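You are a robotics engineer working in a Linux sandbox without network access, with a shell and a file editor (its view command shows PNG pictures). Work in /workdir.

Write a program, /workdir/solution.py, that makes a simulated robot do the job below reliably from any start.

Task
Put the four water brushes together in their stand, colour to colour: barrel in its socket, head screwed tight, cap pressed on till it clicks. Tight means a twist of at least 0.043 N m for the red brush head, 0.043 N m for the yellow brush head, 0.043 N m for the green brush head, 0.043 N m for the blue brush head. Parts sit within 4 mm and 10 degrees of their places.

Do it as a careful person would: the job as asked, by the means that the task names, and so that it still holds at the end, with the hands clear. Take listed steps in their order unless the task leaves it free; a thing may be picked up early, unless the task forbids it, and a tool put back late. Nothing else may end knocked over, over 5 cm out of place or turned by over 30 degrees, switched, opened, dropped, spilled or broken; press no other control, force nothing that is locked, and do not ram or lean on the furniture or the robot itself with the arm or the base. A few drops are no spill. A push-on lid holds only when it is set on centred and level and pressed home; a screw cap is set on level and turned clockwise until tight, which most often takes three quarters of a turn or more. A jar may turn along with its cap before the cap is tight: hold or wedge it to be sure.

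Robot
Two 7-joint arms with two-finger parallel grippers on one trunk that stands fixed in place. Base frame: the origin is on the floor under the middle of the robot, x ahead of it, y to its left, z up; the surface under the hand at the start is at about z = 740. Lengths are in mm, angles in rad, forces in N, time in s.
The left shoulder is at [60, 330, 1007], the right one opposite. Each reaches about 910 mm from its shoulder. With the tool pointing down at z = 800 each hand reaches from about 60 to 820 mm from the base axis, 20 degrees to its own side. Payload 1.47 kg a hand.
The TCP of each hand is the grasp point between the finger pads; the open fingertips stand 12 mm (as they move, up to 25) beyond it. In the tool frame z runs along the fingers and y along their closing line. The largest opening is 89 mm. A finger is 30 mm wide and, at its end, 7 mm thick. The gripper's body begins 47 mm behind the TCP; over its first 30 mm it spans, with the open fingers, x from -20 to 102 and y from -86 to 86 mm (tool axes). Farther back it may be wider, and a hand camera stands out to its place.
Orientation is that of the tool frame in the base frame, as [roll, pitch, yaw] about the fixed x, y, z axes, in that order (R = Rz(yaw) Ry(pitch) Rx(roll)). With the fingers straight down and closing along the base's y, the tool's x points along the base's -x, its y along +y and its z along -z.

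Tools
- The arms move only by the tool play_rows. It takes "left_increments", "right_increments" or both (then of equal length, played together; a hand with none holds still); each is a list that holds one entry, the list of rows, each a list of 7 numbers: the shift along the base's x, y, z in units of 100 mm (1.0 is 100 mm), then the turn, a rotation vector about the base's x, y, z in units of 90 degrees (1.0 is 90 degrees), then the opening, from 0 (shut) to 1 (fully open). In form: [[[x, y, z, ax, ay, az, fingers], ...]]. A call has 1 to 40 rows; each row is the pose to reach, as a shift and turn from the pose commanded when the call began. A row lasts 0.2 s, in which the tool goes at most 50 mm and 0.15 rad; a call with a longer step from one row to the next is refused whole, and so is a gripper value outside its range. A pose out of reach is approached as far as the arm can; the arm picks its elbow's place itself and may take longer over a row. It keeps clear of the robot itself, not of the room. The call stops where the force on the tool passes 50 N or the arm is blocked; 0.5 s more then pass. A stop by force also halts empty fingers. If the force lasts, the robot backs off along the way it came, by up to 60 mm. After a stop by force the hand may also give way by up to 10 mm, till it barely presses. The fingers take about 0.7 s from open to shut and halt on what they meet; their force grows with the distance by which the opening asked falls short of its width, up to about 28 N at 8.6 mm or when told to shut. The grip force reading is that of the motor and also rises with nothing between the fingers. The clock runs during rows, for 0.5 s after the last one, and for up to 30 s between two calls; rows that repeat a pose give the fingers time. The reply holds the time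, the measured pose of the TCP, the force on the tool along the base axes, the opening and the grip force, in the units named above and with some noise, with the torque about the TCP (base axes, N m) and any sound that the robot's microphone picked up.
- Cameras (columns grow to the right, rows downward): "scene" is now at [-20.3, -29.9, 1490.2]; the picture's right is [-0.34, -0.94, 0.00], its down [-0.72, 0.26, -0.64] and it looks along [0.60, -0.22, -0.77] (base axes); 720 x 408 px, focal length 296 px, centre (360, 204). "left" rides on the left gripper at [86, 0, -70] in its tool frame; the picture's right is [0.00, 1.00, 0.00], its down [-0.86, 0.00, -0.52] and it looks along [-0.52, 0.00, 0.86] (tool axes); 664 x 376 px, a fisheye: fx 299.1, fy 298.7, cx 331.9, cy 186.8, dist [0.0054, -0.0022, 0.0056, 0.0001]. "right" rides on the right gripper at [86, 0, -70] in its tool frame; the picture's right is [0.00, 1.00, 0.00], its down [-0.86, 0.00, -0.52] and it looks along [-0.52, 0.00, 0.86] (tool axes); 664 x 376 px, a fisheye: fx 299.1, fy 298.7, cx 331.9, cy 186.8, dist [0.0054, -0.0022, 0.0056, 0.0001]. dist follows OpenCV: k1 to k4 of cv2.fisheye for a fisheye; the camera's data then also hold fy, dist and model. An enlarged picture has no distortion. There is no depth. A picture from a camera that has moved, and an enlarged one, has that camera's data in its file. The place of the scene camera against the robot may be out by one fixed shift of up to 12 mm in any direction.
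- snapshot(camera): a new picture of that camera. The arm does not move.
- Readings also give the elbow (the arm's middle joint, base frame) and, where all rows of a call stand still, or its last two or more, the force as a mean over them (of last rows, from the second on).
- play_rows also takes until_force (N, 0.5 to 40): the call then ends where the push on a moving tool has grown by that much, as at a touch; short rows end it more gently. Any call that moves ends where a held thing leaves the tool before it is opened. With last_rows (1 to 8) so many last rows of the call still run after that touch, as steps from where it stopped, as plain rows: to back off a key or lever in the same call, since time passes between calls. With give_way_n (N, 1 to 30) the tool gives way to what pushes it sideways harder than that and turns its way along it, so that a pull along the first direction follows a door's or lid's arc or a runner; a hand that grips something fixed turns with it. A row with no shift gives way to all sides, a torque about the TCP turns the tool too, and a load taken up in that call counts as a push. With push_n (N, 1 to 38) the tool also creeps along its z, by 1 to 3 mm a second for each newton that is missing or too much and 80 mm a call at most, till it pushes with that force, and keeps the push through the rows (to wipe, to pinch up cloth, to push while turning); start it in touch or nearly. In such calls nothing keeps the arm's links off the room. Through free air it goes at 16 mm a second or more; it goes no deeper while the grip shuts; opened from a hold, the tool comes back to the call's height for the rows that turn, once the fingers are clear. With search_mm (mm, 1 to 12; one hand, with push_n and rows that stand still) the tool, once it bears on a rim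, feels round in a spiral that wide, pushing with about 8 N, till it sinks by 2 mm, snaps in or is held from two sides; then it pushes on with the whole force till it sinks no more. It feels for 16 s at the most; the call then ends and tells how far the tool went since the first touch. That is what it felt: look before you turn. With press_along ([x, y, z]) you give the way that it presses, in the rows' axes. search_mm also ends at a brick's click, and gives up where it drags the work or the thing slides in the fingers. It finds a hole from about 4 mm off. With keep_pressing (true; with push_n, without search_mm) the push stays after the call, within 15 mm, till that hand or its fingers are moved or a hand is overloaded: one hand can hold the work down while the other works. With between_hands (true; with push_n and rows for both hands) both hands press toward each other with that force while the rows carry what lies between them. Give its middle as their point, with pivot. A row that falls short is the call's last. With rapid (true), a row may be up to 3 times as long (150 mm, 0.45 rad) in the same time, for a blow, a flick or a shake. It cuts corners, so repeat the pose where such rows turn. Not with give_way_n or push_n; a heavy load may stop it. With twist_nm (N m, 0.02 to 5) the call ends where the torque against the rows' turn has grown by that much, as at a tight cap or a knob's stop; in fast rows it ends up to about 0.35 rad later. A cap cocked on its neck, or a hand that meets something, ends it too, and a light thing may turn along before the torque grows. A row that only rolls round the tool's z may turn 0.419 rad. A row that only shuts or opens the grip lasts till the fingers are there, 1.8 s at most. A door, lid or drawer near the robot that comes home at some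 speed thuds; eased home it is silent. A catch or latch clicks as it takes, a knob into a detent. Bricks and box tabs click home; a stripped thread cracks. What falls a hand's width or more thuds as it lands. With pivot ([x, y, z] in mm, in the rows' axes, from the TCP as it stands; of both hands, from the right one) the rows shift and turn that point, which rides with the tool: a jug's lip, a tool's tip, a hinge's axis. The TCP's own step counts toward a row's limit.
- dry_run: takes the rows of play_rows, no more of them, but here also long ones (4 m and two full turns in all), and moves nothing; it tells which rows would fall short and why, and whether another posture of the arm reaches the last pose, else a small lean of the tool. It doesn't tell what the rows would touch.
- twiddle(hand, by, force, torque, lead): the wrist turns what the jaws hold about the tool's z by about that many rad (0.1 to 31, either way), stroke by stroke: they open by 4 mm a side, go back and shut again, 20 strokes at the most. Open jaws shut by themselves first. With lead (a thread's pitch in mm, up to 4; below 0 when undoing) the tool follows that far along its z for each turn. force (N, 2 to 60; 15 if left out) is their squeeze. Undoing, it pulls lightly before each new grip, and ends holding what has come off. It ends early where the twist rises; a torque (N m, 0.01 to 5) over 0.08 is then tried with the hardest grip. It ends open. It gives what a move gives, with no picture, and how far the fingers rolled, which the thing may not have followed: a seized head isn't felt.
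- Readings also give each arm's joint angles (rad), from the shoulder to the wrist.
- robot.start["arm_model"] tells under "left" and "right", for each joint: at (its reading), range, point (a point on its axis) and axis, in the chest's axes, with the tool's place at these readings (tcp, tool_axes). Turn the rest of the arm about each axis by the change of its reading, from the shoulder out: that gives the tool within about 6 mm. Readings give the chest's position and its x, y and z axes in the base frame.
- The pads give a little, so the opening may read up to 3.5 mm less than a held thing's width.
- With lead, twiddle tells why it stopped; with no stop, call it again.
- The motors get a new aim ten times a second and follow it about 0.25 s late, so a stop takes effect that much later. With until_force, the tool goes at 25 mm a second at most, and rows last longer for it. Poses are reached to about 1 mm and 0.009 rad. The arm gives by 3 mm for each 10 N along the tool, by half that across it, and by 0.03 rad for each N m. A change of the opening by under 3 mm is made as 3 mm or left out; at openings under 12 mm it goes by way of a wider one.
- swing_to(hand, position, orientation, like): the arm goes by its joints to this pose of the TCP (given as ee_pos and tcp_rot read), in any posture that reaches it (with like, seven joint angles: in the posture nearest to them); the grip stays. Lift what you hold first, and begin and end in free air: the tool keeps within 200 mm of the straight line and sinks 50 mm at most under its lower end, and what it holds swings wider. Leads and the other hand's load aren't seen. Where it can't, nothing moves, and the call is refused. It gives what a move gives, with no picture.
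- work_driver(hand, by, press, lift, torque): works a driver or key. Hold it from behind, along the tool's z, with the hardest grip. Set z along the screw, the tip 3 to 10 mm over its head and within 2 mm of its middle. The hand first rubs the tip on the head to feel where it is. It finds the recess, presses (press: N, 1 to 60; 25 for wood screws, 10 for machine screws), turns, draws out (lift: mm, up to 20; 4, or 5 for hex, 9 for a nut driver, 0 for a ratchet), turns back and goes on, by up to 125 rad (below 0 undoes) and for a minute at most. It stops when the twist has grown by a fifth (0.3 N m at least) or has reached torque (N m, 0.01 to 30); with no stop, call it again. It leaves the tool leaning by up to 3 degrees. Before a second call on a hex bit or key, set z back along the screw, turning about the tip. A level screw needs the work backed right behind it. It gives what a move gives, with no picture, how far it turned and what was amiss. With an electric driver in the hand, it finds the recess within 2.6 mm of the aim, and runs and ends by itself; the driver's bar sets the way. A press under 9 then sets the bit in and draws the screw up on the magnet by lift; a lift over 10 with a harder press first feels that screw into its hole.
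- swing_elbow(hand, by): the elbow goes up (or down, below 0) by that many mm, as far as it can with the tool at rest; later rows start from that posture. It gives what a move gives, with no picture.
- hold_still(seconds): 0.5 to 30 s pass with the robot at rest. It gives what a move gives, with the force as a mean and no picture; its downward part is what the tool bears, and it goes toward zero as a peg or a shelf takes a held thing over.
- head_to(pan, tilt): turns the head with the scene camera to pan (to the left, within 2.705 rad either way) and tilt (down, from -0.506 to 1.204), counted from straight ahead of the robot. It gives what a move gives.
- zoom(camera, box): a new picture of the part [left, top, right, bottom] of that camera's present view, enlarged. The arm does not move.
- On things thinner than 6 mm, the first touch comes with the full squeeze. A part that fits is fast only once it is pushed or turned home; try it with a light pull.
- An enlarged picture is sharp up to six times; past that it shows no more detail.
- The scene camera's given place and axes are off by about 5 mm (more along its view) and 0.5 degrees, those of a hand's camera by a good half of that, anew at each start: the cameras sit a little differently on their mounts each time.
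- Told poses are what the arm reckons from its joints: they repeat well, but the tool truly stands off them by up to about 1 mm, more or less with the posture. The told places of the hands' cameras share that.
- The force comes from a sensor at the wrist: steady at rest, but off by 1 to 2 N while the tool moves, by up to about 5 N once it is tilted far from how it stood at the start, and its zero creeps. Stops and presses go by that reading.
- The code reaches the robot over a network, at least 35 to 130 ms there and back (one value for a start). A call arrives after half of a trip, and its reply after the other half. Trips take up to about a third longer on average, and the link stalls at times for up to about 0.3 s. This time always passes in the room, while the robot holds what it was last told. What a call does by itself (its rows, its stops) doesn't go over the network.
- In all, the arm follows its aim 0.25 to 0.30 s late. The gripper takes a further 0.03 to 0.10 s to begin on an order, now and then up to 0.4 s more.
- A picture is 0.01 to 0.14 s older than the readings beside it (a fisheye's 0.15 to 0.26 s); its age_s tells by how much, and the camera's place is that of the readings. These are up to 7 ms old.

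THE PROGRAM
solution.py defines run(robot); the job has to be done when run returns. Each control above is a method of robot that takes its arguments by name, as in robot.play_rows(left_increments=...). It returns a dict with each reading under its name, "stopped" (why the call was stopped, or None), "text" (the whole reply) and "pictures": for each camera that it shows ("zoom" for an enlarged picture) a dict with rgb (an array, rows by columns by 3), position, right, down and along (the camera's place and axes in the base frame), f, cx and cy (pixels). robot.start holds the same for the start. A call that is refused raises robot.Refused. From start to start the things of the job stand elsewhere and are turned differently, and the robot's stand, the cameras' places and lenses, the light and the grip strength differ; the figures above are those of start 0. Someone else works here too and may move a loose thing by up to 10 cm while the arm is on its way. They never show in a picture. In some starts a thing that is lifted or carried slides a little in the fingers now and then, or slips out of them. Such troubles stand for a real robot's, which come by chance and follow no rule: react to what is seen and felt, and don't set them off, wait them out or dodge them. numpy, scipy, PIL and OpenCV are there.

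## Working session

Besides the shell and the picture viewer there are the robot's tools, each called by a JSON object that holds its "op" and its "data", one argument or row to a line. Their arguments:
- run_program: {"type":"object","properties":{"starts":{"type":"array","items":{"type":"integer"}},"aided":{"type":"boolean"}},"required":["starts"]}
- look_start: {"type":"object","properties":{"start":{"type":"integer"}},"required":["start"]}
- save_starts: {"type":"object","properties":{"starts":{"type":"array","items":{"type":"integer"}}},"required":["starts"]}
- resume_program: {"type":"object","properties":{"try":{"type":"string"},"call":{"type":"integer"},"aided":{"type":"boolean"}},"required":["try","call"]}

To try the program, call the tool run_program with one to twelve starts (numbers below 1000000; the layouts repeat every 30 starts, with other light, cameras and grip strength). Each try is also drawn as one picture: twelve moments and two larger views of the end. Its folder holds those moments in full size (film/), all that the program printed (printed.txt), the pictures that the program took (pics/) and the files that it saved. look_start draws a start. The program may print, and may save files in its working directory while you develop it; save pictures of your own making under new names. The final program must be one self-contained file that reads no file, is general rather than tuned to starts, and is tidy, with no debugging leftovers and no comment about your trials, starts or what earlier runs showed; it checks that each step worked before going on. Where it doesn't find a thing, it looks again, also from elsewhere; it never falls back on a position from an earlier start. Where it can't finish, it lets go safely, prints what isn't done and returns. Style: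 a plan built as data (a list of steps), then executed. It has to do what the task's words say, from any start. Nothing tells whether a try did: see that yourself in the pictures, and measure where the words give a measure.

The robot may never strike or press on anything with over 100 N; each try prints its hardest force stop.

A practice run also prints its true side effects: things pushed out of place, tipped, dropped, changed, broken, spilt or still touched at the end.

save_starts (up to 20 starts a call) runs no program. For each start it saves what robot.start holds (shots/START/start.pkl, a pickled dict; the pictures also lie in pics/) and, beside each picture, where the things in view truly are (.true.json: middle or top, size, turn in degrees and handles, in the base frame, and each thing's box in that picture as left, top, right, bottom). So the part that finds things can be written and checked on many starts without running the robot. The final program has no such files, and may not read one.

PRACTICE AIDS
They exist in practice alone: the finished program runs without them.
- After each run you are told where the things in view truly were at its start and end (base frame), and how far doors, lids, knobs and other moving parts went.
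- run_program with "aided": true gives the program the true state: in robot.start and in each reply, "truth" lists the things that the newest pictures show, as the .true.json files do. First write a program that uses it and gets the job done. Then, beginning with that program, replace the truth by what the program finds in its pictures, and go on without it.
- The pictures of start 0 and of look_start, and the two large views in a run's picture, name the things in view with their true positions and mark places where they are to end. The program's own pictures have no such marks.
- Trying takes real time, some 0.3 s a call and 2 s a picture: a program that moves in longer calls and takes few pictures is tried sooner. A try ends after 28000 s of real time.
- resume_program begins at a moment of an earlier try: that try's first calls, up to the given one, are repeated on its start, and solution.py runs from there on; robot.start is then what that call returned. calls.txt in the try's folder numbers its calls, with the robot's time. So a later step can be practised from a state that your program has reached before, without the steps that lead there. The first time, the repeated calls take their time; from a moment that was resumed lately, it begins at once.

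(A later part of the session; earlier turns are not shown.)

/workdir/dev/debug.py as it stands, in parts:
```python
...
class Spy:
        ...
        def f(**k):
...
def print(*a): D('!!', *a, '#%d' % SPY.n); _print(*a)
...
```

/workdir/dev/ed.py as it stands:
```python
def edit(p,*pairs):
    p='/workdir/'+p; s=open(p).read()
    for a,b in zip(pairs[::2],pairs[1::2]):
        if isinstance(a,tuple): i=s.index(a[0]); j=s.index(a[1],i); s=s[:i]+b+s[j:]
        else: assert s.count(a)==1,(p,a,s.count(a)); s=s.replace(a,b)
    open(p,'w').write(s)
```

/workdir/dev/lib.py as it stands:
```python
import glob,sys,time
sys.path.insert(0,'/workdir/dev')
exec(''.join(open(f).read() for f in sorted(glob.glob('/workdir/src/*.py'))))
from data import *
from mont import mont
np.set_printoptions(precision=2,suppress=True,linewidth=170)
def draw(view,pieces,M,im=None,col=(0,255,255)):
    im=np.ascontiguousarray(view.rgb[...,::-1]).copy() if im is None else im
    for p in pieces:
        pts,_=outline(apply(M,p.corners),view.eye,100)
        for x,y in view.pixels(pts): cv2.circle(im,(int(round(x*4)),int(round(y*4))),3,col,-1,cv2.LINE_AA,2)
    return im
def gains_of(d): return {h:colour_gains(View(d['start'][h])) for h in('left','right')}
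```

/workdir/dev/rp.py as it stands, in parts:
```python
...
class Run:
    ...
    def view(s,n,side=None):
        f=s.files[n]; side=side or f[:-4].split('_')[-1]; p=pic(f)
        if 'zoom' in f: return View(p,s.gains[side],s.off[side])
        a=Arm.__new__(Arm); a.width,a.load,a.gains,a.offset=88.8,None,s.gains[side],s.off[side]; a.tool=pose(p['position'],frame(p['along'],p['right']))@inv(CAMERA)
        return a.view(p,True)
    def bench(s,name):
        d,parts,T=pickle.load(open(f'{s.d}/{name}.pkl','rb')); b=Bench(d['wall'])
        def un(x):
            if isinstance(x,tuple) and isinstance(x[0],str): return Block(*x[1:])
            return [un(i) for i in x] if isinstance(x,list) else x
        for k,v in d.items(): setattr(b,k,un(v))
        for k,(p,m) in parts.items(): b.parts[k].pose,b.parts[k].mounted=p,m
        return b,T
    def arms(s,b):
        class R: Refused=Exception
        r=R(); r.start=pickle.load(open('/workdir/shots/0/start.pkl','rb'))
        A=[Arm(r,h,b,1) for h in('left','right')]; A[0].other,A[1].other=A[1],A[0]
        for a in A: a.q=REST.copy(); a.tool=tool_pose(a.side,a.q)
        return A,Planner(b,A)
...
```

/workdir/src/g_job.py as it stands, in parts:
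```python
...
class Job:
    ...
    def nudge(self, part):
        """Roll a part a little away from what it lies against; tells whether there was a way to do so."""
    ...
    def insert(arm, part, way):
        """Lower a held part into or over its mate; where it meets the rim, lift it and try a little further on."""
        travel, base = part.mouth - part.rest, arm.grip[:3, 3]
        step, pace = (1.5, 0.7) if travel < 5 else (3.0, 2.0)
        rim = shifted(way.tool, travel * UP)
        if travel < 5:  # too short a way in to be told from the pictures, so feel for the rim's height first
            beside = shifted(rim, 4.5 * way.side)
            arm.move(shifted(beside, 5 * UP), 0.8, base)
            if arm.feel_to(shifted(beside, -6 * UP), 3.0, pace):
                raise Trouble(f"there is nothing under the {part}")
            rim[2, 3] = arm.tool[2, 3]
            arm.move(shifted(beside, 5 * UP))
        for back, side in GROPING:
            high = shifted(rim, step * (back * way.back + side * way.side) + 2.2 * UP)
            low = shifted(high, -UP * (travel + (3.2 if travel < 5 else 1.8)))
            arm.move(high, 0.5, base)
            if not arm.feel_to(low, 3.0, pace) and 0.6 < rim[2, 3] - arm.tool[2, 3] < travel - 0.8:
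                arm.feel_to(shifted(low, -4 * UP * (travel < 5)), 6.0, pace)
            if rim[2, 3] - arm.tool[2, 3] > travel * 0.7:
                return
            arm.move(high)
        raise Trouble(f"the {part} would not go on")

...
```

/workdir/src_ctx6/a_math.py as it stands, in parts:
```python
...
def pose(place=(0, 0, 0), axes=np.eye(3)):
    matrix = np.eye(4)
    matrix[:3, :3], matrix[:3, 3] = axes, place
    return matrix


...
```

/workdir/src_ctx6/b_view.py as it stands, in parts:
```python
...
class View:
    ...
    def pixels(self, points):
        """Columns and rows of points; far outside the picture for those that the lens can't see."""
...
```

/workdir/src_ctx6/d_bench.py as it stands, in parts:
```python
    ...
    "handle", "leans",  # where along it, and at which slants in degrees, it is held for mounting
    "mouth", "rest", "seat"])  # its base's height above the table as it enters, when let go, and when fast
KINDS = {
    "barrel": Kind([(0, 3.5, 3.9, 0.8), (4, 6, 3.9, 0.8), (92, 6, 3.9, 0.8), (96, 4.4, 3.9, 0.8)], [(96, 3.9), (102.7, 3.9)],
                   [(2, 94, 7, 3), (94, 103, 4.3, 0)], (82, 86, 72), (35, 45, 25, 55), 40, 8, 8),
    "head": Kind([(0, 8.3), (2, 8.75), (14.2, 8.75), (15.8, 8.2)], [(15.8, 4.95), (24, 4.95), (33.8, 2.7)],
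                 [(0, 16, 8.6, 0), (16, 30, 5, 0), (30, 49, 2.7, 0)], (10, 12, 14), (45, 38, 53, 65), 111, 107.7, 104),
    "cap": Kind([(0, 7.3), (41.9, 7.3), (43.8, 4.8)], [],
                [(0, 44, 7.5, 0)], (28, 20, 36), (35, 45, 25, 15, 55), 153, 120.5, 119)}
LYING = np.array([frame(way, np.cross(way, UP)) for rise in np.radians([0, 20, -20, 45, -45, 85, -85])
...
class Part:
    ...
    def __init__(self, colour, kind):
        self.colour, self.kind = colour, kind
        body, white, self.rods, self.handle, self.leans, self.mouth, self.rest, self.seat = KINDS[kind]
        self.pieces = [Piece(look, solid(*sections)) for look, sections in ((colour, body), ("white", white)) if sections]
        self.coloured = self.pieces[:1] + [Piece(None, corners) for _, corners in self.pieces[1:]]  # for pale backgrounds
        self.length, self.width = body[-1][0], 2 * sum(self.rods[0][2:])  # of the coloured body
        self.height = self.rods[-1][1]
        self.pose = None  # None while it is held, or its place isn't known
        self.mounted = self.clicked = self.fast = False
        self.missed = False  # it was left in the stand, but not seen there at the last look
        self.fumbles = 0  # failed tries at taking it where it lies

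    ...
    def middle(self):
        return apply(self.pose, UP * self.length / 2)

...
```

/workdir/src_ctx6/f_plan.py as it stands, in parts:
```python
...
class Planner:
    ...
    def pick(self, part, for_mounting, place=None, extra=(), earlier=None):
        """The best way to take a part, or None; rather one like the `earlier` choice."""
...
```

```bash
cd /workdir && cut -c1-190 runs/037_start20/debug.txt
```

```text
make room round the stand #0 t 0.00
 survey #0
  missing [] [(array([-3.2, -1.3,  3.5]), True), (array([-2. , -2.6,  0.8]), True)]
stand the red barrel #24 t 27.60
  pick red barrel right (35, 0, 0, 0, 2) m4.5 cost 1.9 M cpu 0.60
  loose red barrel ag 0.89 rev 0.81 white 0.54 -0.13 moved [ 0.3 -0.   0.2] err [0.1 0.1 0.2] tilt 89/90
  pick red barrel right (35, 0, 0, 0, 0) m4.5 cost 1.4 M cpu 0.23
  took True w 20.00 F [-0.1  0.2 -0.4] off [-0.2  0.5  0.4]
  stand ag 0.98 seen 0.75 moved [-0.5 -1.6 -0.2] err [-0.6 -1.2]
  grip ag 0.98 base moved [ 0.9 -1.3 -0.7] turn [-0.8 -0.5  0. ] err [-0.9 -0.3 -0.5] tilt 1/1
  stand ag 0.99 seen 0.50 moved [-1.2  1.3 -0.6] err [-1.9  0.1]
  grip ag 0.96 base moved [ 0.3  0.  -0. ] turn [ 0.  -0.1  0. ] err [-0.8 -0.1 -0.8] tilt 0/0
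  stand ag 0.95 seen 0.50 moved [ 0.  -0.1 -0.2] err [-1.8  0. ]
  JAM 0 0 3 depth 31.28 F [-0.1 -0.  -0.1] T [-0.03, -0.05, -0.02] off [0.1 0. ] rot 0.03 None
  grip ag 0.98 base moved [-0.3  0.1 -0. ] turn [0.  0.2 0. ] err [-0.9 -0.2 -0.2] tilt 0/1
  JAM 3 0 3 depth 24.48 F [-1.2  0.2 -1.3] T [-0.04, -0.09, 0.02] off [-1.  -0.4] rot 0.00 stopped in row 15 (right hand): the forc
  JAM 3 0 6 depth 27.08 F [-0.8  0.7 -0.2] T [-0.03, -0.01, 0.05] off [-1.  -0.4] rot -0.22 stopped in row 6 (right hand): the force
  JAM 3 0 10 depth 29.48 F [1.1 2.  5.3] T [-0.11, 0.04, 0.04] off [-1.4 -0.3] rot -0.11 None
  grip ag 0.99 base moved [-0.2  0.  -0.2] turn [0.  0.2 0. ] err [-1.5 -0.1 -1. ] tilt 3/3
  JAM -3 0 3 depth 24.68 F [-0.2 -0.6 -1.5] T [-0.03, -0.1, 0.03] off [ 0.5 -0.3] rot 0.10 stopped in row 16 (right hand): the forc
  JAM -3 0 6 depth 27.38 F [1.1 1.4 3.3] T [-0.13, -0.06, 0.04] off [ 0.4 -0.5] rot 0.22 None
  grip ag 0.97 base moved [-0.3 -0.   0. ] turn [-0.   0.2  0. ] err [-0.7 -0.  -0.5] tilt 3/3
  JAM 6 0 3 depth 17.28 F [-1.1  0.2  0.2] T [0.01, -0.09, 0.08] off [-1.5 -0.1] rot 0.10 stopped in row 11 (right hand): the forc
  JAM 6 0 6 depth 18.58 F [-0.6  0.   0.6] T [-0.02, -0.04, 0.02] off [-0.9 -0.4] rot 0.44 stopped in row 5 (right hand): the force
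  JAM 6 0 10 depth 19.68 F [-0.8  0.2  0.5] T [-0.01, 0.01, 0.05] off [-1.2 -0.5] rot 0.21 stopped in row 5 (right hand): the force
  JAM 6 0 15 depth 23.58 F [-1.9 -0.4  0.2] T [0.06, 0.06, 0.08] off [-2.7 -0.5] rot 0.62 stopped in row 9 (right hand): the force
  grip ag 0.99 base moved [-0.5 -2.6 -0.2] turn [-1.6  0.3 -0. ] err [-1.5 -0.4 -0.6] tilt 5/5
  JAM -6 0 3 depth 9.98 F [-2.2 -0.6 -0.6] T [0.03, -0.26, 0.06] off [0.3 0.6] rot 1.16 stopped in row 9 (right hand): the force
  JAM -6 0 6 depth 13.98 F [-1.5 -0.1 -0.8] T [0.0, -0.19, 0.07] off [ 0.5 -0.3] rot 1.10 stopped in row 6 (right hand): the force
  JAM -6 0 10 depth 15.68 F [-0.7  0.1  0. ] T [-0.1, -0.22, 0.04] off [ 1.1 -0.8] rot 1.21 stopped in row 6 (right hand): the force
  JAM -6 0 15 depth 16.28 F [0.3 0.5 0.7] T [-0.08, -0.23, 0.08] off [ 0.8 -1. ] rot 0.81 stopped in row 7 (right hand): the force
  grip ag 0.97 base moved [-0.6 -0.5 -0.2] turn [-0.3  0.4  0. ] err [-1.   0.5 -0.6] tilt 5/6
  JAM 6 3 3 depth 17.48 F [-1.   0.1 -0.8] T [-0.01, -0.07, 0.05] off [-0.3  0. ] rot 0.90 stopped in row 10 (right hand): the forc
  JAM 6 3 6 depth 18.68 F [-0.9  0.   0. ] T [-0.01, 0.0, 0.04] off [ 0.2 -0.2] rot 1.19 stopped in row 5 (right hand): the force
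  JAM 6 3 10 depth 19.48 F [-0.6  0.3  0.3] T [0.0, 0.04, 0.06] off [-0.  -0.4] rot 1.42 stopped in row 5 (right hand): the force
  JAM 6 3 15 depth 22.28 F [-1.7 -0.4 -0.8] T [0.03, 0.03, 0.08] off [-1.1 -0.3] rot 1.82 stopped in row 9 (right hand): the force
  grip ag 0.98 base moved [-0.3 -3.2 -0.1] turn [-1.9  0.2 -0. ] err [-1.  -0.3 -0.9] tilt 4/4
  JAM -6 3 3 depth 5.08 F [-0.9  0.1 -0.4] T [-0.01, -0.09, 0.02] off [-0.6  0.5] rot 0.35 stopped in row 6 (right hand): the force
  JAM -6 3 6 depth 13.28 F [-0.8 -0.4  0.7] T [-0.03, -0.1, 0.01] off [ 0.2 -0.4] rot 0.93 stopped in row 8 (right hand): the force
  JAM -6 3 10 depth 14.38 F [0.2 0.2 0.5] T [-0.11, -0.17, 0.0] off [ 0.3 -0.6] rot 0.98 stopped in row 6 (right hand): the force
  JAM -6 3 15 depth 15.18 F [1.  0.3 0.4] T [-0.1, -0.12, 0.02] off [ 0.8 -1. ] rot 1.44 stopped in row 7 (right hand): the force
  grip ag 0.96 base moved [-0.  -2.8  0. ] turn [-1.7  0.1  0. ] err [-1.2 -0.4 -0.6] tilt 8/9
  JAM 0 3 3 depth 0.98 F [ 0.2 -0.2  0.4] T [-0.04, -0.06, -0.02] off [-0.4  0.2] rot -0.32 stopped in row 5 (right hand): the force
  JAM 0 3 6 depth 0.98 F [-0.4 -0.2  0.6] T [-0.02, -0.08, 0.01] off [-0.5  0.1] rot -0.32 stopped in row 4 (right hand): the force
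  JAM 0 3 10 depth 1.38 F [ 0.1 -0.4  0.7] T [-0.03, -0.04, -0.02] off [-0.7 -0.1] rot -0.09 stopped in row 5 (right hand): the force
  JAM 0 3 15 depth 1.98 F [-0.3 -0.3  0.3] T [0.0, -0.07, 0.01] off [-2.8 -0.6] rot 0.43 stopped in row 8 (right hand): the force
  grip ag 0.98 base moved [-0.2 -7.3  0.4] turn [-4.4  0.1 -0. ] err [-0.8  0.4 -1.4] tilt 4/6
  JAM 0 0 3 depth 1.28 F [-0.4 -0.2  0.7] T [-0.01, -0.04, 0.01] off [ 0.  -0.2] rot 0.02 stopped in row 5 (right hand): the force
  JAM 0 0 6 depth 1.38 F [-0.1  0.1  1.1] T [-0.03, -0.05, 0.0] off [-0.1 -0.2] rot 0.02 stopped in row 4 (right hand): the force
  JAM 0 0 10 depth 1.58 F [-0.4  0.3  1. ] T [-0.06, -0.06, 0.0] off [-0.7 -0.5] rot 0.02 stopped in row 5 (right hand): the force
  JAM 0 0 15 depth 1.78 F [-0.7  0.1  2.1] T [-0.06, -0.1, 0.01] off [-0.7 -0.5] rot 0.26 stopped in row 7 (right hand): the force
  mounted red barrel ag 0.07 seen 0.61 moved [-0.3 -1.3  0. ] z 748.01 err [-68.7  18.4  32.5] tilt 0/117
!! stand the red barrel: the red barrel is not to be seen in its place #132
 survey #132
  missing [] [(array([-3.2, -1.3,  3.5]), True), (array([-2. , -2.6,  0.8]), True)]
  pick red barrel left (25, 1, 0, 0, 0) m4.5 cost 0.7  cpu 0.13
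  loose red barrel ag 0.97 rev 0.85 white 0.40 0.60 moved [-0.2 -0.3 -0. ] err [-0.7  1.1 -0.8] tilt 118/117
  pick red barrel left (25, 1, 0, 0, 0) m4.5 cost 0.7  cpu 0.13
  took True w 20.00 F [ 0.2  0.  -0.3] off [0.2 0.2 0.1]
  lay down red barrel #167
  pick red barrel right (35, 0, 0, 0, 2) m4.5 cost 2.3 M cpu 1.11
  loose red barrel ag 0.91 rev 0.79 white 0.58 -0.13 moved [ 0.1 -0.   0.1] err [-0.4  0.5  0. ] tilt 90/90
  pick red barrel right (35, 0, 0, 0, 0) m4.5 cost 2.6 M cpu 0.66
  took True w 20.50 F [ 0.1 -0.1 -0.6] off [-0.1 -0.1  0.2]
  stand ag 0.98 seen 0.75 moved [-0.5 -1.4  0.2] err [ 0.2 -0.7]
  grip ag 0.93 base moved [-0.3 -1.3 -0.6] turn [-0.8  0.2 -0. ] err [-1.   0.9 -0.3] tilt 1/1
  stand ag 0.97 seen 0.50 moved [-2.2  1.4  0.2] err [-2.   0.7]
  grip ag 0.89 base moved [ 0.2 -0.5  0.2] turn [-0.3 -0.1 -0. ] err [-1.   0.2 -0.2] tilt 1/1
  stand ag 0.99 seen 0.50 moved [ 0.2 -0.   0. ] err [-1.8  0.6]
  JAM 0 0 3 depth 32.01 F [ 0.2 -0.   0. ] T [0.0, 0.01, 0.01] off [-0.5  0.3] rot -0.09 None
  grip ag 0.94 base moved [-0.2  0.3 -0.2] turn [0.2 0.1 0. ] err [-0.6  0.4 -0.1] tilt 0/1
  JAM 3 0 3 depth 21.91 F [-0.7 -0.2 -0.7] T [0.01, 0.02, 0.03] off [-0.5 -0.4] rot -0.06 stopped in row 14 (right hand): the forc
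  JAM 3 0 6 depth 24.01 F [-0.9 -0.1 -0.8] T [0.04, 0.03, 0.05] off [-0.9 -0.7] rot -0.06 stopped in row 5 (right hand): the force
  JAM 3 0 10 depth 25.51 F [0.2 1.3 8.5] T [-0.1, 0.02, 0.01] off [-0.9 -0.7] rot 0.34 None
  grip ag 0.95 base moved [ 0.5 -0.1 -0.3] turn [-0.1 -0.2  0. ] err [-0.5 -0.1 -1.1] tilt 3/4
  JAM -3 0 3 depth 30.51 F [ 2.  -0.9  1.5] T [0.06, 0.03, 0.06] off [ 0.4 -0.6] rot 0.16 None
  grip ag 0.96 base moved [ 0.5  0.4 -0.6] turn [ 0.2 -0.2  0. ] err [-0.8  0.5 -0.5] tilt 3/2
  JAM 6 0 3 depth 12.41 F [-1.2 -0.1 -0.8] T [0.01, -0.15, 0.07] off [-1.1  0.2] rot -0.08 stopped in row 7 (right hand): the force
  JAM 6 0 6 depth 17.41 F [-1.1  0.3  0.9] T [-0.03, -0.13, 0.06] off [-1.5 -0.8] rot 0.04 stopped in row 7 (right hand): the force
  JAM 6 0 10 depth 18.21 F [-1.9 -0.   0.7] T [0.01, -0.1, 0.09] off [-1.1 -0.9] rot 0.15 stopped in row 6 (right hand): the force
  JAM 6 0 15 depth 19.51 F [-2.1 -0.4  0.5] T [0.01, -0.07, 0.05] off [-1.4 -1.3] rot 0.27 stopped in row 8 (right hand): the force
  grip ag 0.95 base moved [0.4 0.7 0.1] turn [ 0.4 -0.2  0. ] err [-0.8 -0.  -0.2] tilt 6/7
  JAM -6 0 3 depth 11.71 F [ 2.3 -0.  -0.4] T [0.05, 0.17, 0.02] off [1.4 0.1] rot -0.28 stopped in row 10 (right hand): the forc
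  JAM -6 0 6 depth 16.51 F [ 1.  -0.6 -1.3] T [0.04, -0.04, 0.05] off [ 1.9 -0.5] rot 0.01 stopped in row 6 (right hand): the force
  JAM -6 0 10 depth 18.21 F [ 1.9 -1.5 -1.7] T [0.09, -0.11, 0.04] off [ 1.5 -0.7] rot 0.12 stopped in row 6 (right hand): the force
  JAM -6 0 15 depth 19.11 F [ 1.8 -0.3 -0.5] T [0.0, -0.18, 0.05] off [ 1.7 -1.3] rot 0.69 stopped in row 7 (right hand): the force
  grip ag 0.95 base moved [ 1.2  0.8 -0.1] turn [ 0.5 -0.6  0. ] err [-0.9 -0.2 -0.5] tilt 5/5
  JAM 6 3 3 depth 5.71 F [-0.6 -0.2  0.2] T [0.0, -0.08, 0.04] off [0.5 0.1] rot 0.44 stopped in row 6 (right hand): the force
  JAM 6 3 6 depth 16.31 F [-1.6 -0.5  0. ] T [-0.01, -0.04, 0.01] off [-0.3 -0.6] rot 0.90 stopped in row 9 (right hand): the force
  JAM 6 3 10 depth 17.01 F [-0.9 -0.1  1.2] T [0.01, 0.0, 0.04] off [-0.1 -1.2] rot 1.30 stopped in row 5 (right hand): the force
  JAM 6 3 15 depth 18.31 F [-0.6 -0.5  1.6] T [0.02, 0.05, 0.06] off [-0.2 -1.8] rot 1.93 stopped in row 7 (right hand): the force
  grip ag 0.94 base moved [ 1.5  0.1 -0.6] turn [ 0.1 -0.8  0. ] err [-1.2  0.2 -0.6] tilt 6/7
  JAM -6 3 3 depth 7.81 F [-0.1 -0.3 -0.6] T [0.04, -0.1, 0.04] off [-0.5 -0.5] rot 0.35 stopped in row 8 (right hand): the force
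  JAM -6 3 6 depth 16.41 F [-0.9 -1.  -0.7] T [0.04, -0.16, 0.01] off [-0.  -0.8] rot 0.46 stopped in row 8 (right hand): the force
  JAM -6 3 10 depth 19.71 F [ 0.2 -0.6 -1. ] T [-0.02, -0.15, 0.0] off [ 0.7 -1.2] rot 1.04 stopped in row 7 (right hand): the force
  JAM -6 3 15 depth 21.61 F [-0.3 -1.2  3.5] T [0.05, -0.33, 0.06] off [ 1.3 -1.3] rot 1.21 None
  grip ag 0.93 base moved [ 0.2  2.2 -0.2] turn [ 1.3 -0.1  0. ] err [-0.1 -0.2 -0.3] tilt 5/5
  JAM 0 3 3 depth 31.81 F [0.5 0.2 0. ] T [0.01, -0.04, 0.05] off [-1.5 -0.2] rot -0.67 None
  grip ag 0.96 base moved [ 0.2  1.5 -0. ] turn [ 0.9 -0.   0. ] err [-1.2 -0.  -0.6] tilt 1/2
  JAM 0 0 3 depth 27.71 F [-1.4 -0.7 -0.4] T [0.02, -0.1, 0.04] off [-0.4  0.1] rot 0.14 stopped in row 17 (right hand): the forc
  JAM 0 0 6 depth 30.91 F [-2.4 -0.4  1.6] T [-0.02, -0.2, 0.0] off [-0.  -0.3] rot 0.31 None
  mounted red barrel ag 0.92 seen 0.60 moved [ 0.3  0.1 -1.2] z 746.84 err [-3.5  0.4 -0.7] tilt 0/0
stand the yellow barrel #273 t 443.60
  pick yellow barrel right (35, 0, 0, 0, 1) m4.5 cost 1.5 M cpu 0.36
  loose yellow barrel ag 0.89 rev 0.77 white 0.56 -0.40 moved [ 0.3 -0.2 -0. ] err [-0.1 -0.1  0. ] tilt 90/90
  pick yellow barrel right (35, 0, 0, 0, 1) m4.5 cost 1.5 M cpu 0.31
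  took True w 20.00 F [ 0.1 -0.1 -0.5] off [-0.  -0.1 -0.1]
  stand ag 0.90 seen 0.80 moved [ 1.5 -0.6  0.4] err [-1.3  0.1]
  grip ag 0.91 base moved [ 0.6 -1.5 -0.6] turn [-0.9 -0.3  0. ] err [-0.6  0.2 -0.3] tilt 1/0
  stand ag 0.87 seen 0.85 moved [-0.3  0.8  0.5] err [-1.6  0.8]
  grip ag 0.94 base moved [-0.1  0.3 -0.2] turn [0.2 0.2 0. ] err [-0.8  0.4 -0.2] tilt 0/1
  stand ag 0.83 seen 0.85 moved [ 0.4 -0.5  0.2] err [-1.2  0.4]
  JAM 0 0 3 depth 31.95 F [ 0.3  0.2 -0.4] T [-0.01, -0.08, 0.04] off [-0.3  0.4] rot -0.12 None
  grip ag 0.95 base moved [0.  0.1 0.1] turn [0.1 0.  0. ] err [-1.  -0.4 -0.3] tilt 0/1
  JAM 3 0 3 depth 20.95 F [-1.5 -1.1 -1.4] T [0.05, -0.07, 0.1] off [-0.5  0.2] rot 0.03 stopped in row 13 (right hand): the forc
  JAM 3 0 6 depth 23.75 F [-2.5 -1.9 -2.1] T [0.1, -0.13, 0.15] off [-0.8 -0.2] rot 0.03 stopped in row 5 (right hand): the force
  JAM 3 0 10 depth 25.55 F [-1.5 -0.5  0. ] T [0.05, 0.08, 0.13] off [-0.4 -0.9] rot 0.20 stopped in row 6 (right hand): the force
  JAM 3 0 15 depth 26.95 F [0.1 3.3 8.7] T [-0.16, 0.07, 0.06] off [-0.6 -1.1] rot 0.72 None
  grip ag 0.94 base moved [ 0.5 -0.5 -0.1] turn [-0.3 -0.2  0. ] err [-0.1  0.3 -0.9] tilt 3/3
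  JAM -3 0 3 depth 30.15 F [ 0.3 -0.2  1.8] T [-0.01, -0.12, 0.06] off [ 1.1 -0.1] rot 0.70 None
  grip ag 0.92 base moved [ 0.4 -0.6 -0.3] turn [-0.4 -0.2  0. ] err [-0.6 -0.3 -0.5] tilt 3/2
  JAM 6 0 3 depth 13.25 F [-0.5  0.  -0.1] T [0.02, -0.09, 0.08] off [-0.4  0.6] rot 0.81 stopped in row 8 (right hand): the force
  JAM 6 0 6 depth 18.55 F [-0.8 -0.5  0.4] T [0.05, 0.04, 0.08] off [-0.7  0.4] rot 0.81 stopped in row 6 (right hand): the force
  JAM 6 0 10 depth 18.75 F [-2.1 -0.7  0.7] T [0.01, -0.15, 0.13] off [-0.6 -0.6] rot 0.70 stopped in row 5 (right hand): the force
  JAM 6 0 15 depth 19.65 F [-2.  -0.6  0.8] T [0.01, -0.06, 0.12] off [-0.3 -1. ] rot 1.21 stopped in row 7 (right hand): the force
  grip ag 0.95 base moved [ 0.2 -0.3 -0. ] turn [-0.2 -0.   0. ] err [-1.1  0.1 -0.7] tilt 6/7
  JAM -6 0 3 depth 15.15 F [ 0.3 -0.2 -2.3] T [0.04, -0.11, 0.12] off [ 1.7 -0.8] rot 0.49 stopped in row 11 (right hand): the forc
  JAM -6 0 6 depth 17.05 F [ 0.4 -0.3 -2. ] T [0.01, -0.1, 0.09] off [ 1.7 -0.8] rot 0.61 stopped in row 5 (right hand): the force
  JAM -6 0 10 depth 18.65 F [2.1 1.2 0.9] T [-0.09, 0.02, 0.08] off [ 1.8 -1.1] rot 0.61 stopped in row 6 (right hand): the force
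  JAM -6 0 15 depth 21.55 F [ 4.2  4.8 12.2] T [-0.33, -0.13, 0.02] off [ 2.6 -1.7] rot 1.18 None
  grip ag 0.93 base moved [ 0.4 -0.5 -0. ] turn [-0.3 -0.2  0. ] err [-0.7 -0.4 -0. ] tilt 6/6
  JAM 6 3 3 depth 9.65 F [-1.1 -0.4 -0.2] T [-0.01, -0.16, 0.06] off [0.1 0.4] rot 0.81 stopped in row 7 (right hand): the force
  JAM 6 3 6 depth 18.05 F [-1.5 -0.   1.4] T [0.02, -0.09, 0.11] off [-0.  -0.5] rot 1.10 stopped in row 8 (right hand): the force
  JAM 6 3 10 depth 18.55 F [-1.1 -0.3  0.8] T [0.03, -0.01, 0.11] off [ 0.3 -0.8] rot 1.38 stopped in row 5 (right hand): the force
  JAM 6 3 15 depth 19.55 F [-0.9  0.3  1.4] T [-0.01, 0.04, 0.1] off [ 0.7 -1.7] rot 2.01 stopped in row 6 (right hand): the force
  grip ag 0.95 base moved [ 0.2 -1.5  0.1] turn [-0.9 -0.1  0. ] err [-0.4  0.5 -0.1] tilt 5/6
  JAM -6 3 3 depth 12.55 F [-0.2 -0.5 -0.8] T [0.06, -0.08, 0.1] off [0.1 0.1] rot 0.21 stopped in row 10 (right hand): the forc
  JAM -6 3 6 depth 15.25 F [-0.4 -0.2 -0.4] T [0.0, -0.15, 0.09] off [ 0.1 -0.5] rot 0.38 stopped in row 5 (right hand): the force
  JAM -6 3 10 depth 16.95 F [ 0.8 -0.3 -0.5] T [-0.02, -0.09, 0.04] off [ 1.  -0.7] rot 1.01 stopped in row 6 (right hand): the force
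  JAM -6 3 15 depth 20.65 F [ 1.1 -1.5  5.1] T [0.03, -0.33, 0.07] off [ 2.3 -0.6] rot 1.58 None
  grip ag 0.91 base moved [-1.   0.3  0.3] turn [ 0.2  0.6 -0. ] err [-0.3 -0.3 -0.3] tilt 7/6
  JAM 0 3 3 depth 30.25 F [-0.2 -0.2  0.1] T [-0.01, -0.01, -0.01] off [-1.  -0.7] rot -0.69 None
  grip ag 0.93 base moved [-0.7 -0.1 -0. ] turn [-0.1  0.5 -0. ] err [-0.9  0.6 -0.5] tilt 1/1
  JAM 0 0 3 depth 32.45 F [-0.1  0.5 -0.2] T [-0.01, -0.04, 0.02] off [0.4 0. ] rot 0.22 None
  mounted yellow barrel ag 0.99 seen 0.60 moved [ 0.2  0.5 -0.8] z 747.23 err [-2.  -0.2 -0.3] tilt 0/0
!! All four brushes are assembled. #377
end calls 377 pics 68 wall 310.97 cpu 49.39
```

```bash
cd /workdir/dev && python3 - <<'EOF'
from ed import edit
edit('src/d_bench.py',
'''    "mouth", "rest", "seat"])  # its base's height above the table as it enters, when let go, and when fast''',
'''    "mouth", "caught", "rest", "seat"])  # its base's height as it enters, once safely in, set down, and fast''',
'(35, 45, 25, 55), 40, 8, 8)','(35, 45, 25, 55), 40, 27, 8, 8)',
'111, 107.7, 104)','111, 108.7, 107.7, 104)','153, 120.5, 119)','153, 130, 120.5, 119)',
'self.mouth, self.rest, self.seat = KINDS[kind]','self.mouth, self.caught, self.rest, self.seat = KINDS[kind]')
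edit('src/g_job.py','> travel * 0.7:','> part.mouth - part.caught:')
EOF
grep -n -A60 "set on the red head" ../runs/036_start25/debug.txt | cut -c1-170 | head -50; ls ../runs/036_start25/*.pkl; cat t_why.py
```

```text
52:set on the red head #161 t 244.90
53-  pick red head None cpu 3.77
54-  NUDGE red head False [0. 0. 0.] #161 err [1.8 0.8 0.3] tilt 93/93
55:!! set on the red head: there is no room to take the red head #161
56- survey #161
57-  missing [] [(array([0.1, 0.6, 4.5]), True), (array([-1.2,  1.6,  5.5]), True)]
58-  pick red head None cpu 3.44
59-  NUDGE red head False [0. 0. 0.] #186 err [ 1.3  0.8 -1.1] tilt 100/93
60:!! set on the red head: there is no room to take the red head #186
61- survey #186
62-  missing [] [(array([0.1, 0.6, 4.5]), True), (array([-1.2,  1.6,  5.5]), True)]
63-  pick red head None cpu 3.26
64-  NUDGE red head False [0. 0. 0.] #211 err [ 1.6 -1.3 -5. ] tilt 92/93
65:!! set on the red head: there is no room to take the red head #211
66- survey #211
67-  missing [] [(array([0.1, 0.6, 4.5]), True), (array([-1.2,  1.6,  5.5]), True)]
68-set on the yellow head #232 t 377.90
69-  pick yellow head left (25, 1, 0, 0, 0) m4.5 cost 0.4  cpu 0.34
70-  loose yellow head ag 0.88 rev 0.48 white 0.60 -0.40 moved [-0.5  1.4 -0.3] err [-0.8  0.5  0.3] tilt 103/103
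71-  pick yellow head left (25, 1, 0, 0, 0) m4.5 cost 0.5  cpu 0.54
72-  took True w 16.80 F [0.3 0.  0.3] off [ 0.3 -0.7 -0.2]
73-  lay down yellow head #252
74-  pick yellow head left (45, 0, 0, 0, 0) m4.5 cost 0.7 M cpu 0.63
75-  loose yellow head ag 0.90 rev 0.40 white 0.60 -0.40 moved [-1.9  0.5  0.3] err [-0.5 -0.5  0.4] tilt 93/93
76-  pick yellow head left (45, 0, 0, 0, 0) m4.5 cost 0.8 M cpu 0.69
77-  took True w 16.80 F [0.2 0.3 0. ] off [ 0.2 -0.2 -0.4]
78-  stand ag 0.78 seen 0.86 moved [ 2.9 -0.1 -0.2] err [ 2.  -0.5]
79-  grip ag 0.44 0.45 base moved [-0.  0.  1.] turn [-0.  0.  0.] err [-0.3  0.2  0.7] tilt 0/1
80-  mounted yellow barrel ag 0.65 seen 0.57 moved [-1.7  0.2  0.6] z 748.11 err [-0.3 -0.   0.6] tilt 1/0
81-  grip ag 0.45 0.45 base moved [-0.   0.  -0.5] turn [0. 0. 0.] err [-0.6  0.4  0.8] tilt 0/1
82-  mounted yellow barrel ag 0.75 seen 0.51 moved [-0.6 -0.1  0.1] z 748.21 err [-1.  -0.1  0.7] tilt 1/0
83-   feel stop [495.5 -41.1 868.1] [0.1 0.3 0.9]
84-   feel free [496.2 -37.1 865. ] [0.  0.4 2.5]
85-  insert left angle 210 cost 0.00 back/side/up [-0.8  0.7  0.5] F [0.  0.4 2.5] w 16.80
86-  mounted yellow head ag 0.91 seen 0.86 moved [0.2 0.3 0.8] z 848.67 err [-1.5  0.7  1.2] tilt 0/0
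87-screw the yellow head tight #295 t 486.70
88-  stand ag 0.46 seen 0.82 moved [-1.6 -0.6 -0.4] err [ 0.5 -1.1]
89-  mounted yellow head ag 0.73 seen 0.53 moved [3.  0.2 0. ] z 848.69 err [0.1 0.1 1.2] tilt 0/0
90-   #322 twiddle the twist at the wrist rose to the torque asked for  
91-  twiddled left 18.80 maxF 0.52 z 872.90 room 1.25
92-set on the green head #323 t 606.90
93-  pick green head right (25, 1, 0, 0, 0) m4.5 cost 0.4  cpu 0.25
94-  loose green head ag 0.82 rev 0.50 white 0.55 -0.40 moved [0.5 0.7 1. ] err [-1.  -2.1 -0.6] tilt 115/114
95-  pick green head right (25, 1, 0, 0, 0) m4.5 cost 1.0  cpu 0.29
96-  took True w 16.80 F [-0.6 -0.4  0. ] off [ 0.1 -0.3  0.1]
97-  lay down green head #337
98-  pick green head left (45, 0, 0, 0, 0) m4.5 cost 0.9 M cpu 1.48
99-  loose green head ag 0.89 rev 0.49 white 0.60 -0.39 moved [-3.7 -2.3  1.2] err [-0.9  0.2  0.4] tilt 103/103
100-  pick green head left (38, 0, 0, 0, 0) m4.5 cost 2.6 M cpu 1.94
101-  took True w 17.20 F [ 0.1  0.3 -0.1] off [0.3 0.2 0.1]
../runs/036_start25/b0161.pkl
../runs/036_start25/b0186.pkl
../runs/036_start25/b0211.pkl
../runs/036_start25/b0648.pkl
../runs/036_start25/b0670.pkl
../runs/036_start25/b0692.pkl
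../runs/036_start25/b0714.pkl
../runs/036_start25/b0734.pkl
../runs/036_start25/b0743.pkl
../runs/036_start25/b0765.pkl
../runs/036_start25/data.pkl
from rp import *
from collections import Counter
r,st,bn,c,k=sys.argv[1:6]
R=Run(r,st); b,T=R.bench(bn); A,P=R.arms(b); p=b.parts[c,k]; print(p.middle(),p.pose[:3,2],T[f'{c} brush {k}']['centre'],'wall',b.wall)
around=b.blocks(p); mid=p.middle(); near=[o for o in around if distance(mid,[o],260)<260]; W=near+p.blocks(p.pose); seen=set(); n=0
for h in sorted(holds(p,p.pose,False),key=lambda h:h.cost):
    if h.way in seen: continue
    if P.hand_fits(h,W,near):
        seen.add(h.way); ab=shifted(h.tool,70*UP); L=list(P.looks(h,mid,ab,W))
        print(h.way,h.margin,round(h.cost,1),'looks',len(L),[(a.side,round(P.reach_cost(a,[ab,h.tool],around),1),[round(P.reach_cost(a,[*l,ab,h.tool],around),1) for _,l in L]) for a in A])
    elif n<8 and h.margin==4.5:
        n+=1; rs=[room_along([h.tool,shifted(h.tool,70*UP)],hand_balls(opening_for(h)),[o]) for o in W]; o=W[int(np.argmin(rs))]
        print('  no',h.way,round(min(rs),1),o.pose[:3,3],o.half,o.radius)
```

```bash
cd /workdir/dev && sed -i 's/P.looks(h,mid,ab,W)/P.looks(h,mid,p.height,ab,W)/' t_why.py && python3 t_why.py 036 25 b0161 red head | cut -c1-200; python3 - <<'EOF'
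from rp import *
R=Run('036',25); b,T=R.bench('b0161')
for c in b.cards+b.clutter+b.boards[:1]: print(c.pose[:3,3],c.half,np.degrees(np.arctan2(c.pose[1,0],c.pose[0,0])))
for k,p in b.parts.items():
    if not p.mounted: print(k,p.middle(),p.pose[:3,2])
print({n:f.split('/')[-1] for n,f in R.files.items() if n<25})
EOF
cat pk.py
```

```text
[794.77 120.91 749.2 ] [-0.54  0.84 -0.05] [784.0, 134.0, 748.0] wall -488.0
  no (25, 0, 0, 0, 0) -10.5 [783.79  97.62 747.55] [ 0.    0.   18.25] 7.5
  no (25, 1, 0, 0, 0) -10.5 [783.79  97.62 747.55] [ 0.    0.   18.25] 7.5
  no (25, 0, 0, 0, 0) -10.2 [783.79  97.62 747.55] [ 0.    0.   18.25] 7.5
  no (0, 0, 0, 0, 0) -11.3 [783.79  97.62 747.55] [ 0.    0.   18.25] 7.5
  no (25, 1, 0, 0, 0) -10.2 [783.79  97.62 747.55] [ 0.    0.   18.25] 7.5
  no (25, 0, 0, 0, 0) -10.7 [783.79  97.62 747.55] [ 0.    0.   18.25] 7.5
  no (0, 1, 0, 0, 0) -11.1 [783.79  97.62 747.55] [ 0.    0.   18.25] 7.5
  no (0, 0, 0, 0, 0) -11.1 [783.79  97.62 747.55] [ 0.    0.   18.25] 7.5
(25, 0, -14, 45, 0) 4.5 6.5 looks 1 [('left', np.float64(0.7), [np.float64(inf)]), ('right', np.float64(inf), [np.float64(inf)])]
(25, 1, 0, 45, 0) 2 6.9 looks 2 [('left', np.float64(inf), [np.float64(inf), np.float64(inf)]), ('right', np.float64(inf), [np.float64(inf), np.float64(inf)])]
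(0, 0, 0, 45, 0) 2 6.9 looks 1 [('left', np.float64(inf), [np.float64(inf)]), ('right', np.float64(inf), [np.float64(inf)])]
(25, 0, 0, 45, 0) 2 7.3 looks 2 [('left', np.float64(inf), [np.float64(inf), np.float64(inf)]), ('right', np.float64(inf), [np.float64(inf), np.float64(inf)])]
(45, 1, 0, 45, 0) 2 7.5 looks 2 [('left', np.float64(inf), [np.float64(inf), np.float64(inf)]), ('right', np.float64(inf), [np.float64(inf), np.float64(inf)])]
(25, 1, -14, 45, 0) 4.5 8.8 looks 2 [('left', np.float64(inf), [np.float64(inf), np.float64(inf)]), ('right', np.float64(inf), [np.float64(inf), np.float64(inf)])]
(0, 1, -14, 45, 0) 4.5 9.1 looks 1 [('left', np.float64(1.0), [np.float64(inf)]), ('right', np.float64(inf), [np.float64(inf)])]
(45, 0, -14, 45, 0) 4.5 9.1 looks 2 [('left', np.float64(inf), [np.float64(inf), np.float64(inf)]), ('right', np.float64(inf), [np.float64(inf), np.float64(inf)])]
(45, 1, -14, 45, 0) 4.5 9.4 looks 2 [('left', np.float64(inf), [np.float64(inf), np.float64(inf)]), ('right', np.float64(inf), [np.float64(inf), np.float64(inf)])]
(0, 1, 0, 45, 0) 0.7 10.6 looks 1 [('left', np.float64(inf), [np.float64(inf)]), ('right', np.float64(inf), [np.float64(inf)])]
[964.67 401.09 845.32] [ 60. 218. 168.] 0.36762434179706127
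[973.44 -44.68 845.32] [ 60. 218. 168.] -0.16736346123056306
[605.52 293.17 740.  ] [109.3   35.38  55.  ] 89.14490509033203
[731. 337. 740.] [65. 39. 24.] 90.0
[ 715.72 -162.46  738.  ] [195.  35.  10.] 90.24880662761602
('red', 'head') [794.77 120.91 749.2 ] [-0.54  0.84 -0.05]
('yellow', 'head') [712.39  94.02 749.56] [ 0.7  -0.7  -0.12]
('green', 'head') [ 751.81 -236.79  757.01] [ 0.94 -0.17 -0.29]
('blue', 'head') [ 685.96 -177.8   760.52] [-0.   -0.95 -0.3 ]
('red', 'cap') [783.81  97.53 747.55] [-0.29  0.96 -0.01]
('yellow', 'cap') [666.32 -86.48 752.97] [ 0.96 -0.02  0.26]
('green', 'cap') [ 692.28 -142.9   755.97] [-0.95  0.3   0.02]
('blue', 'cap') [ 703.75 -287.73  758.13] [0.07 1.   0.05]
{6: '007_zoom.png', 7: '008_left.png', 9: '011_left.png', 11: '013_left.png', 13: '015_left.png', 17: '020_zoom.png', 18: '021_right.png', 20: '023_right.png', 22: '026_right.png'}
import cv2,glob,numpy as np,sys
def pack(ims,W=2400):
    rows=[[]]
    for i in ims:
        if sum(j.shape[1] for j in rows[-1])+i.shape[1]>W: rows.append([])
        rows[-1].append(i)
    return np.vstack([np.pad(np.hstack(r),((0,0),(0,W-sum(j.shape[1] for j in r)),(0,0))) for r in rows])
ims=[]
for a in sys.argv[1:]:
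    r,s,ns=a.split(':')
    for n in ns.split(','):
        lo,hi=(n.split('-')*2)[:2]
        for f in sorted(glob.glob(f'/workdir/runs/{r}_start{s}/d*.jpg')):
            if int(lo)<=int(f.split('/')[-1][1:5])<=int(hi):
                im=cv2.imread(f); cv2.putText(im,s+' '+f.split('/')[-1][1:-4],(5,25),0,0.8,(255,0,255),2); ims.append(im)
cv2.imwrite('/workdir/pics/m1.png',cv2.resize(pack(ims),None,fx=0.62,fy=0.62,interpolation=cv2.INTER_AREA))
```

```bash
cd /workdir/dev && python3 - <<'EOF'
from rp import *
R=Run('036',25); b,T=R.bench('b0161'); A,P=R.arms(b)
ims=[]
for n in (9,11):
    v=R.view(n); x,y=v.pixels(b.parts['red','head'].middle()).astype(int); im=v.rgb[max(0,y-70):y+70,max(0,x-90):x+90,::-1]; ims.append(cv2.resize(im,(720,560),interpolation=cv2.INTER_CUBIC))
cv2.imwrite('/workdir/pics/m1.png',np.hstack(ims))
for k in ('cap','head'):
    p=b.parts['red',k]; t=time.time(); pk=P.pick(p,False); print(k,pk and (pk.cost,pk.arm.side,pk.hold.way,pk.hold.margin),time.time()-t); n=P.nudge(p); print(' nudge',n and (n[0].side,(n[1][2]-n[1][1])[:3,3]))
EOF
python3 t_why.py 036 25 b0161 red cap | cut -c1-200
```

```text
cap (np.float64(2.0728710900113607), 'left', (45, 0, 0, 0, 0), 4.5) 0.21586275100708008
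 nudge ('left', array([-24.71,  -7.41,  -3.24]))
head None 3.681417942047119
 nudge None
[783.81  97.53 747.55] [-0.29  0.96 -0.01] [783.0, 97.0, 747.0] wall -488.0
  no (25, 0, 0, 0, 0) -6.5 [794.71 120.99 749.19] [0.  0.  3.7] 8.6
  no (25, 1, 0, 0, 0) -6.8 [794.71 120.99 749.19] [0.  0.  3.7] 8.6
  no (25, 0, 0, 0, 0) -12.2 [794.71 120.99 749.19] [0.  0.  3.7] 8.6
  no (0, 0, 0, 0, 0) -4.1 [794.71 120.99 749.19] [0.  0.  3.7] 8.6
  no (25, 1, 0, 0, 0) -1.8 [794.71 120.99 749.19] [0.  0.  3.7] 8.6
  no (25, 0, 0, 0, 0) 0.6 [700.   0. 440.] [620. 900. 300.] 0.0
  no (0, 1, 0, 0, 0) -11.3 [794.71 120.99 749.19] [0.  0.  3.7] 8.6
  no (0, 0, 0, 0, 0) -11.1 [794.71 120.99 749.19] [0.  0.  3.7] 8.6
(0, 0, 0, 0, 0) 4.5 0.9 looks 1 [('left', np.float64(inf), [np.float64(inf)]), ('right', np.float64(inf), [np.float64(inf)])]
(25, 1, 0, 0, 0) 4.5 1.2 looks 2 [('left', np.float64(inf), [np.float64(inf), np.float64(inf)]), ('right', np.float64(inf), [np.float64(inf), np.float64(inf)])]
(25, 0, 0, 0, 0) 4.5 1.2 looks 2 [('left', np.float64(1.1), [np.float64(inf), np.float64(inf)]), ('right', np.float64(inf), [np.float64(inf), np.float64(inf)])]
(45, 0, 0, 0, 0) 4.5 1.8 looks 2 [('left', np.float64(0.0), [np.float64(0.3), np.float64(inf)]), ('right', np.float64(inf), [np.float64(inf), np.float64(inf)])]
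(25, 0, 0, 25, 0) 4.5 2.8 looks 2 [('left', np.float64(inf), [np.float64(inf), np.float64(inf)]), ('right', np.float64(inf), [np.float64(inf), np.float64(inf)])]
(0, 1, 0, 0, 0) 2 3.0 looks 1 [('left', np.float64(inf), [np.float64(inf)]), ('right', np.float64(inf), [np.float64(inf)])]
(45, 1, 0, 0, 0) 2 3.1 looks 2 [('left', np.float64(inf), [np.float64(inf), np.float64(inf)]), ('right', np.float64(inf), [np.float64(inf), np.float64(inf)])]
(0, 0, 0, 25, 0) 4.5 3.1 looks 1 [('left', np.float64(inf), [np.float64(inf)]), ('right', np.float64(inf), [np.float64(inf)])]
(45, -90) 4.5 3.1 looks 2 [('left', np.float64(0.0), [np.float64(0.2), np.float64(0.4)]), ('right', np.float64(1.3), [np.float64(1.2), np.float64(inf)])]
(25, 1, 0, 25, 0) 4.5 3.4 looks 2 [('left', np.float64(inf), [np.float64(inf), np.float64(inf)]), ('right', np.float64(inf), [np.float64(inf), np.float64(inf)])]
(0, 1, 0, 25, 0) 4.5 3.7 looks 1 [('left', np.float64(inf), [np.float64(inf)]), ('right', np.float64(inf), [np.float64(inf)])]
(45, 1, 0, 25, 0) 4.5 3.7 looks 2 [('left', np.float64(inf), [np.float64(inf), np.float64(inf)]), ('right', np.float64(inf), [np.float64(inf), np.float64(inf)])]
(0, 0, 0, -25, 0) 4.5 4.3 looks 1 [('left', np.float64(inf), [np.float64(inf)]), ('right', np.float64(inf), [np.float64(inf)])]
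(12, 90) 2 4.5 looks 1 [('left', np.float64(inf), [np.float64(inf)]), ('right', np.float64(inf), [np.float64(inf)])]
(25, 0, 0, 45, 0) 4.5 5.0 looks 2 [('left', np.float64(inf), [np.float64(inf), np.float64(inf)]), ('right', np.float64(inf), [np.float64(inf), np.float64(inf)])]
(25, 90) 2 5.1 looks 2 [('left', np.float64(inf), [np.float64(inf), np.float64(inf)]), ('right', np.float64(inf), [np.float64(inf), np.float64(inf)])]
(25, 1, 0, 45, 0) 4.5 5.3 looks 2 [('left', np.float64(inf), [np.float64(inf), np.float64(inf)]), ('right', np.float64(inf), [np.float64(inf), np.float64(inf)])]
(0, 0, 0, 45, 0) 4.5 5.3 looks 1 [('left', np.float64(inf), [np.float64(inf)]), ('right', np.float64(inf), [np.float64(inf)])]
(25, 0, 0, -25, 0) 2 5.5 looks 2 [('left', np.float64(0.0), [np.float64(0.1), np.float64(0.2)]), ('right', np.float64(inf), [np.float64(inf), np.float64(inf)])]
(45, 0, 0, 25, 0) 2 5.5 looks 2 [('left', np.float64(inf), [np.float64(inf), np.float64(inf)]), ('right', np.float64(inf), [np.float64(inf), np.float64(inf)])]
(0, 1, 0, 45, 0) 4.5 5.6 looks 1 [('left', np.float64(inf), [np.float64(inf)]), ('right', np.float64(inf), [np.float64(inf)])]
(45, 1, 0, 45, 0) 4.5 5.9 looks 2 [('left', np.float64(inf), [np.float64(inf), np.float64(inf)]), ('right', np.float64(0.5), [np.float64(0.8), np.float64(inf)])]
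(0, 0, -14, 0, 0) 2 6.1 looks 1 [('left', np.float64(2.3), [np.float64(2.4)]), ('right', np.float64(inf), [np.float64(inf)])]
(0, 1, -14, 0, 0) 2 6.7 looks 1 [('left', np.float64(1.6), [np.float64(inf)]), ('right', np.float64(inf), [np.float64(inf)])]
(25, 0, -14, 45, 0) 4.5 7.3 looks 1 [('left', np.float64(inf), [np.float64(inf)]), ('right', np.float64(inf), [np.float64(inf)])]
(25, 1, 0, -25, 0) 0.7 8.0 looks 2 [('left', np.float64(inf), [np.float64(inf), np.float64(inf)]), ('right', np.float64(inf), [np.float64(inf), np.float64(inf)])]
(25, 0, 14, 0, 0) 0.7 8.3 looks 2 [('left', np.float64(inf), [np.float64(inf), np.float64(inf)]), ('right', np.float64(inf), [np.float64(inf), np.float64(inf)])]
(25, 1, -14, 0, 0) 0.7 8.3 looks 2 [('left', np.float64(inf), [np.float64(inf), np.float64(inf)]), ('right', np.float64(inf), [np.float64(inf), np.float64(inf)])]
(25, 0, -14, 0, 0) 0.7 8.3 looks 2 [('left', np.float64(0.0), [np.float64(0.2), np.float64(0.2)]), ('right', np.float64(inf), [np.float64(inf), np.float64(inf)])]
(25, 1, 14, 45, 0) 4.5 8.7 looks 1 [('left', np.float64(inf), [np.float64(inf)]), ('right', np.float64(inf), [np.float64(inf)])]
(0, 1, 14, 0, 0) 0.7 9.2 looks 1 [('left', np.float64(inf), [np.float64(inf)]), ('right', np.float64(inf), [np.float64(inf)])]
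(45, 0, 0, -25, 0) 0.7 9.3 looks 2 [('left', np.float64(0.0), [np.float64(0.1), np.float64(0.5)]), ('right', np.float64(inf), [np.float64(inf), np.float64(inf)])]
(45, 1, 14, 45, 0) 4.5 9.3 looks 2 [('left', np.float64(inf), [np.float64(inf), np.float64(inf)]), ('right', np.float64(inf), [np.float64(inf), np.float64(inf)])]
(0, 1, -14, 45, 0) 4.5 10.2 looks 1 [('left', np.float64(0.1), [np.float64(inf)]), ('right', np.float64(inf), [np.float64(inf)])]
(45, 0, -14, 45, 0) 4.5 10.2 looks 2 [('left', np.float64(inf), [np.float64(inf), np.float64(inf)]), ('right', np.float64(inf), [np.float64(inf), np.float64(inf)])]
(0, 0, 14, 45, 0) 0.7 13.9 looks 1 [('left', np.float64(inf), [np.float64(inf)]), ('right', np.float64(inf), [np.float64(inf)])]
```

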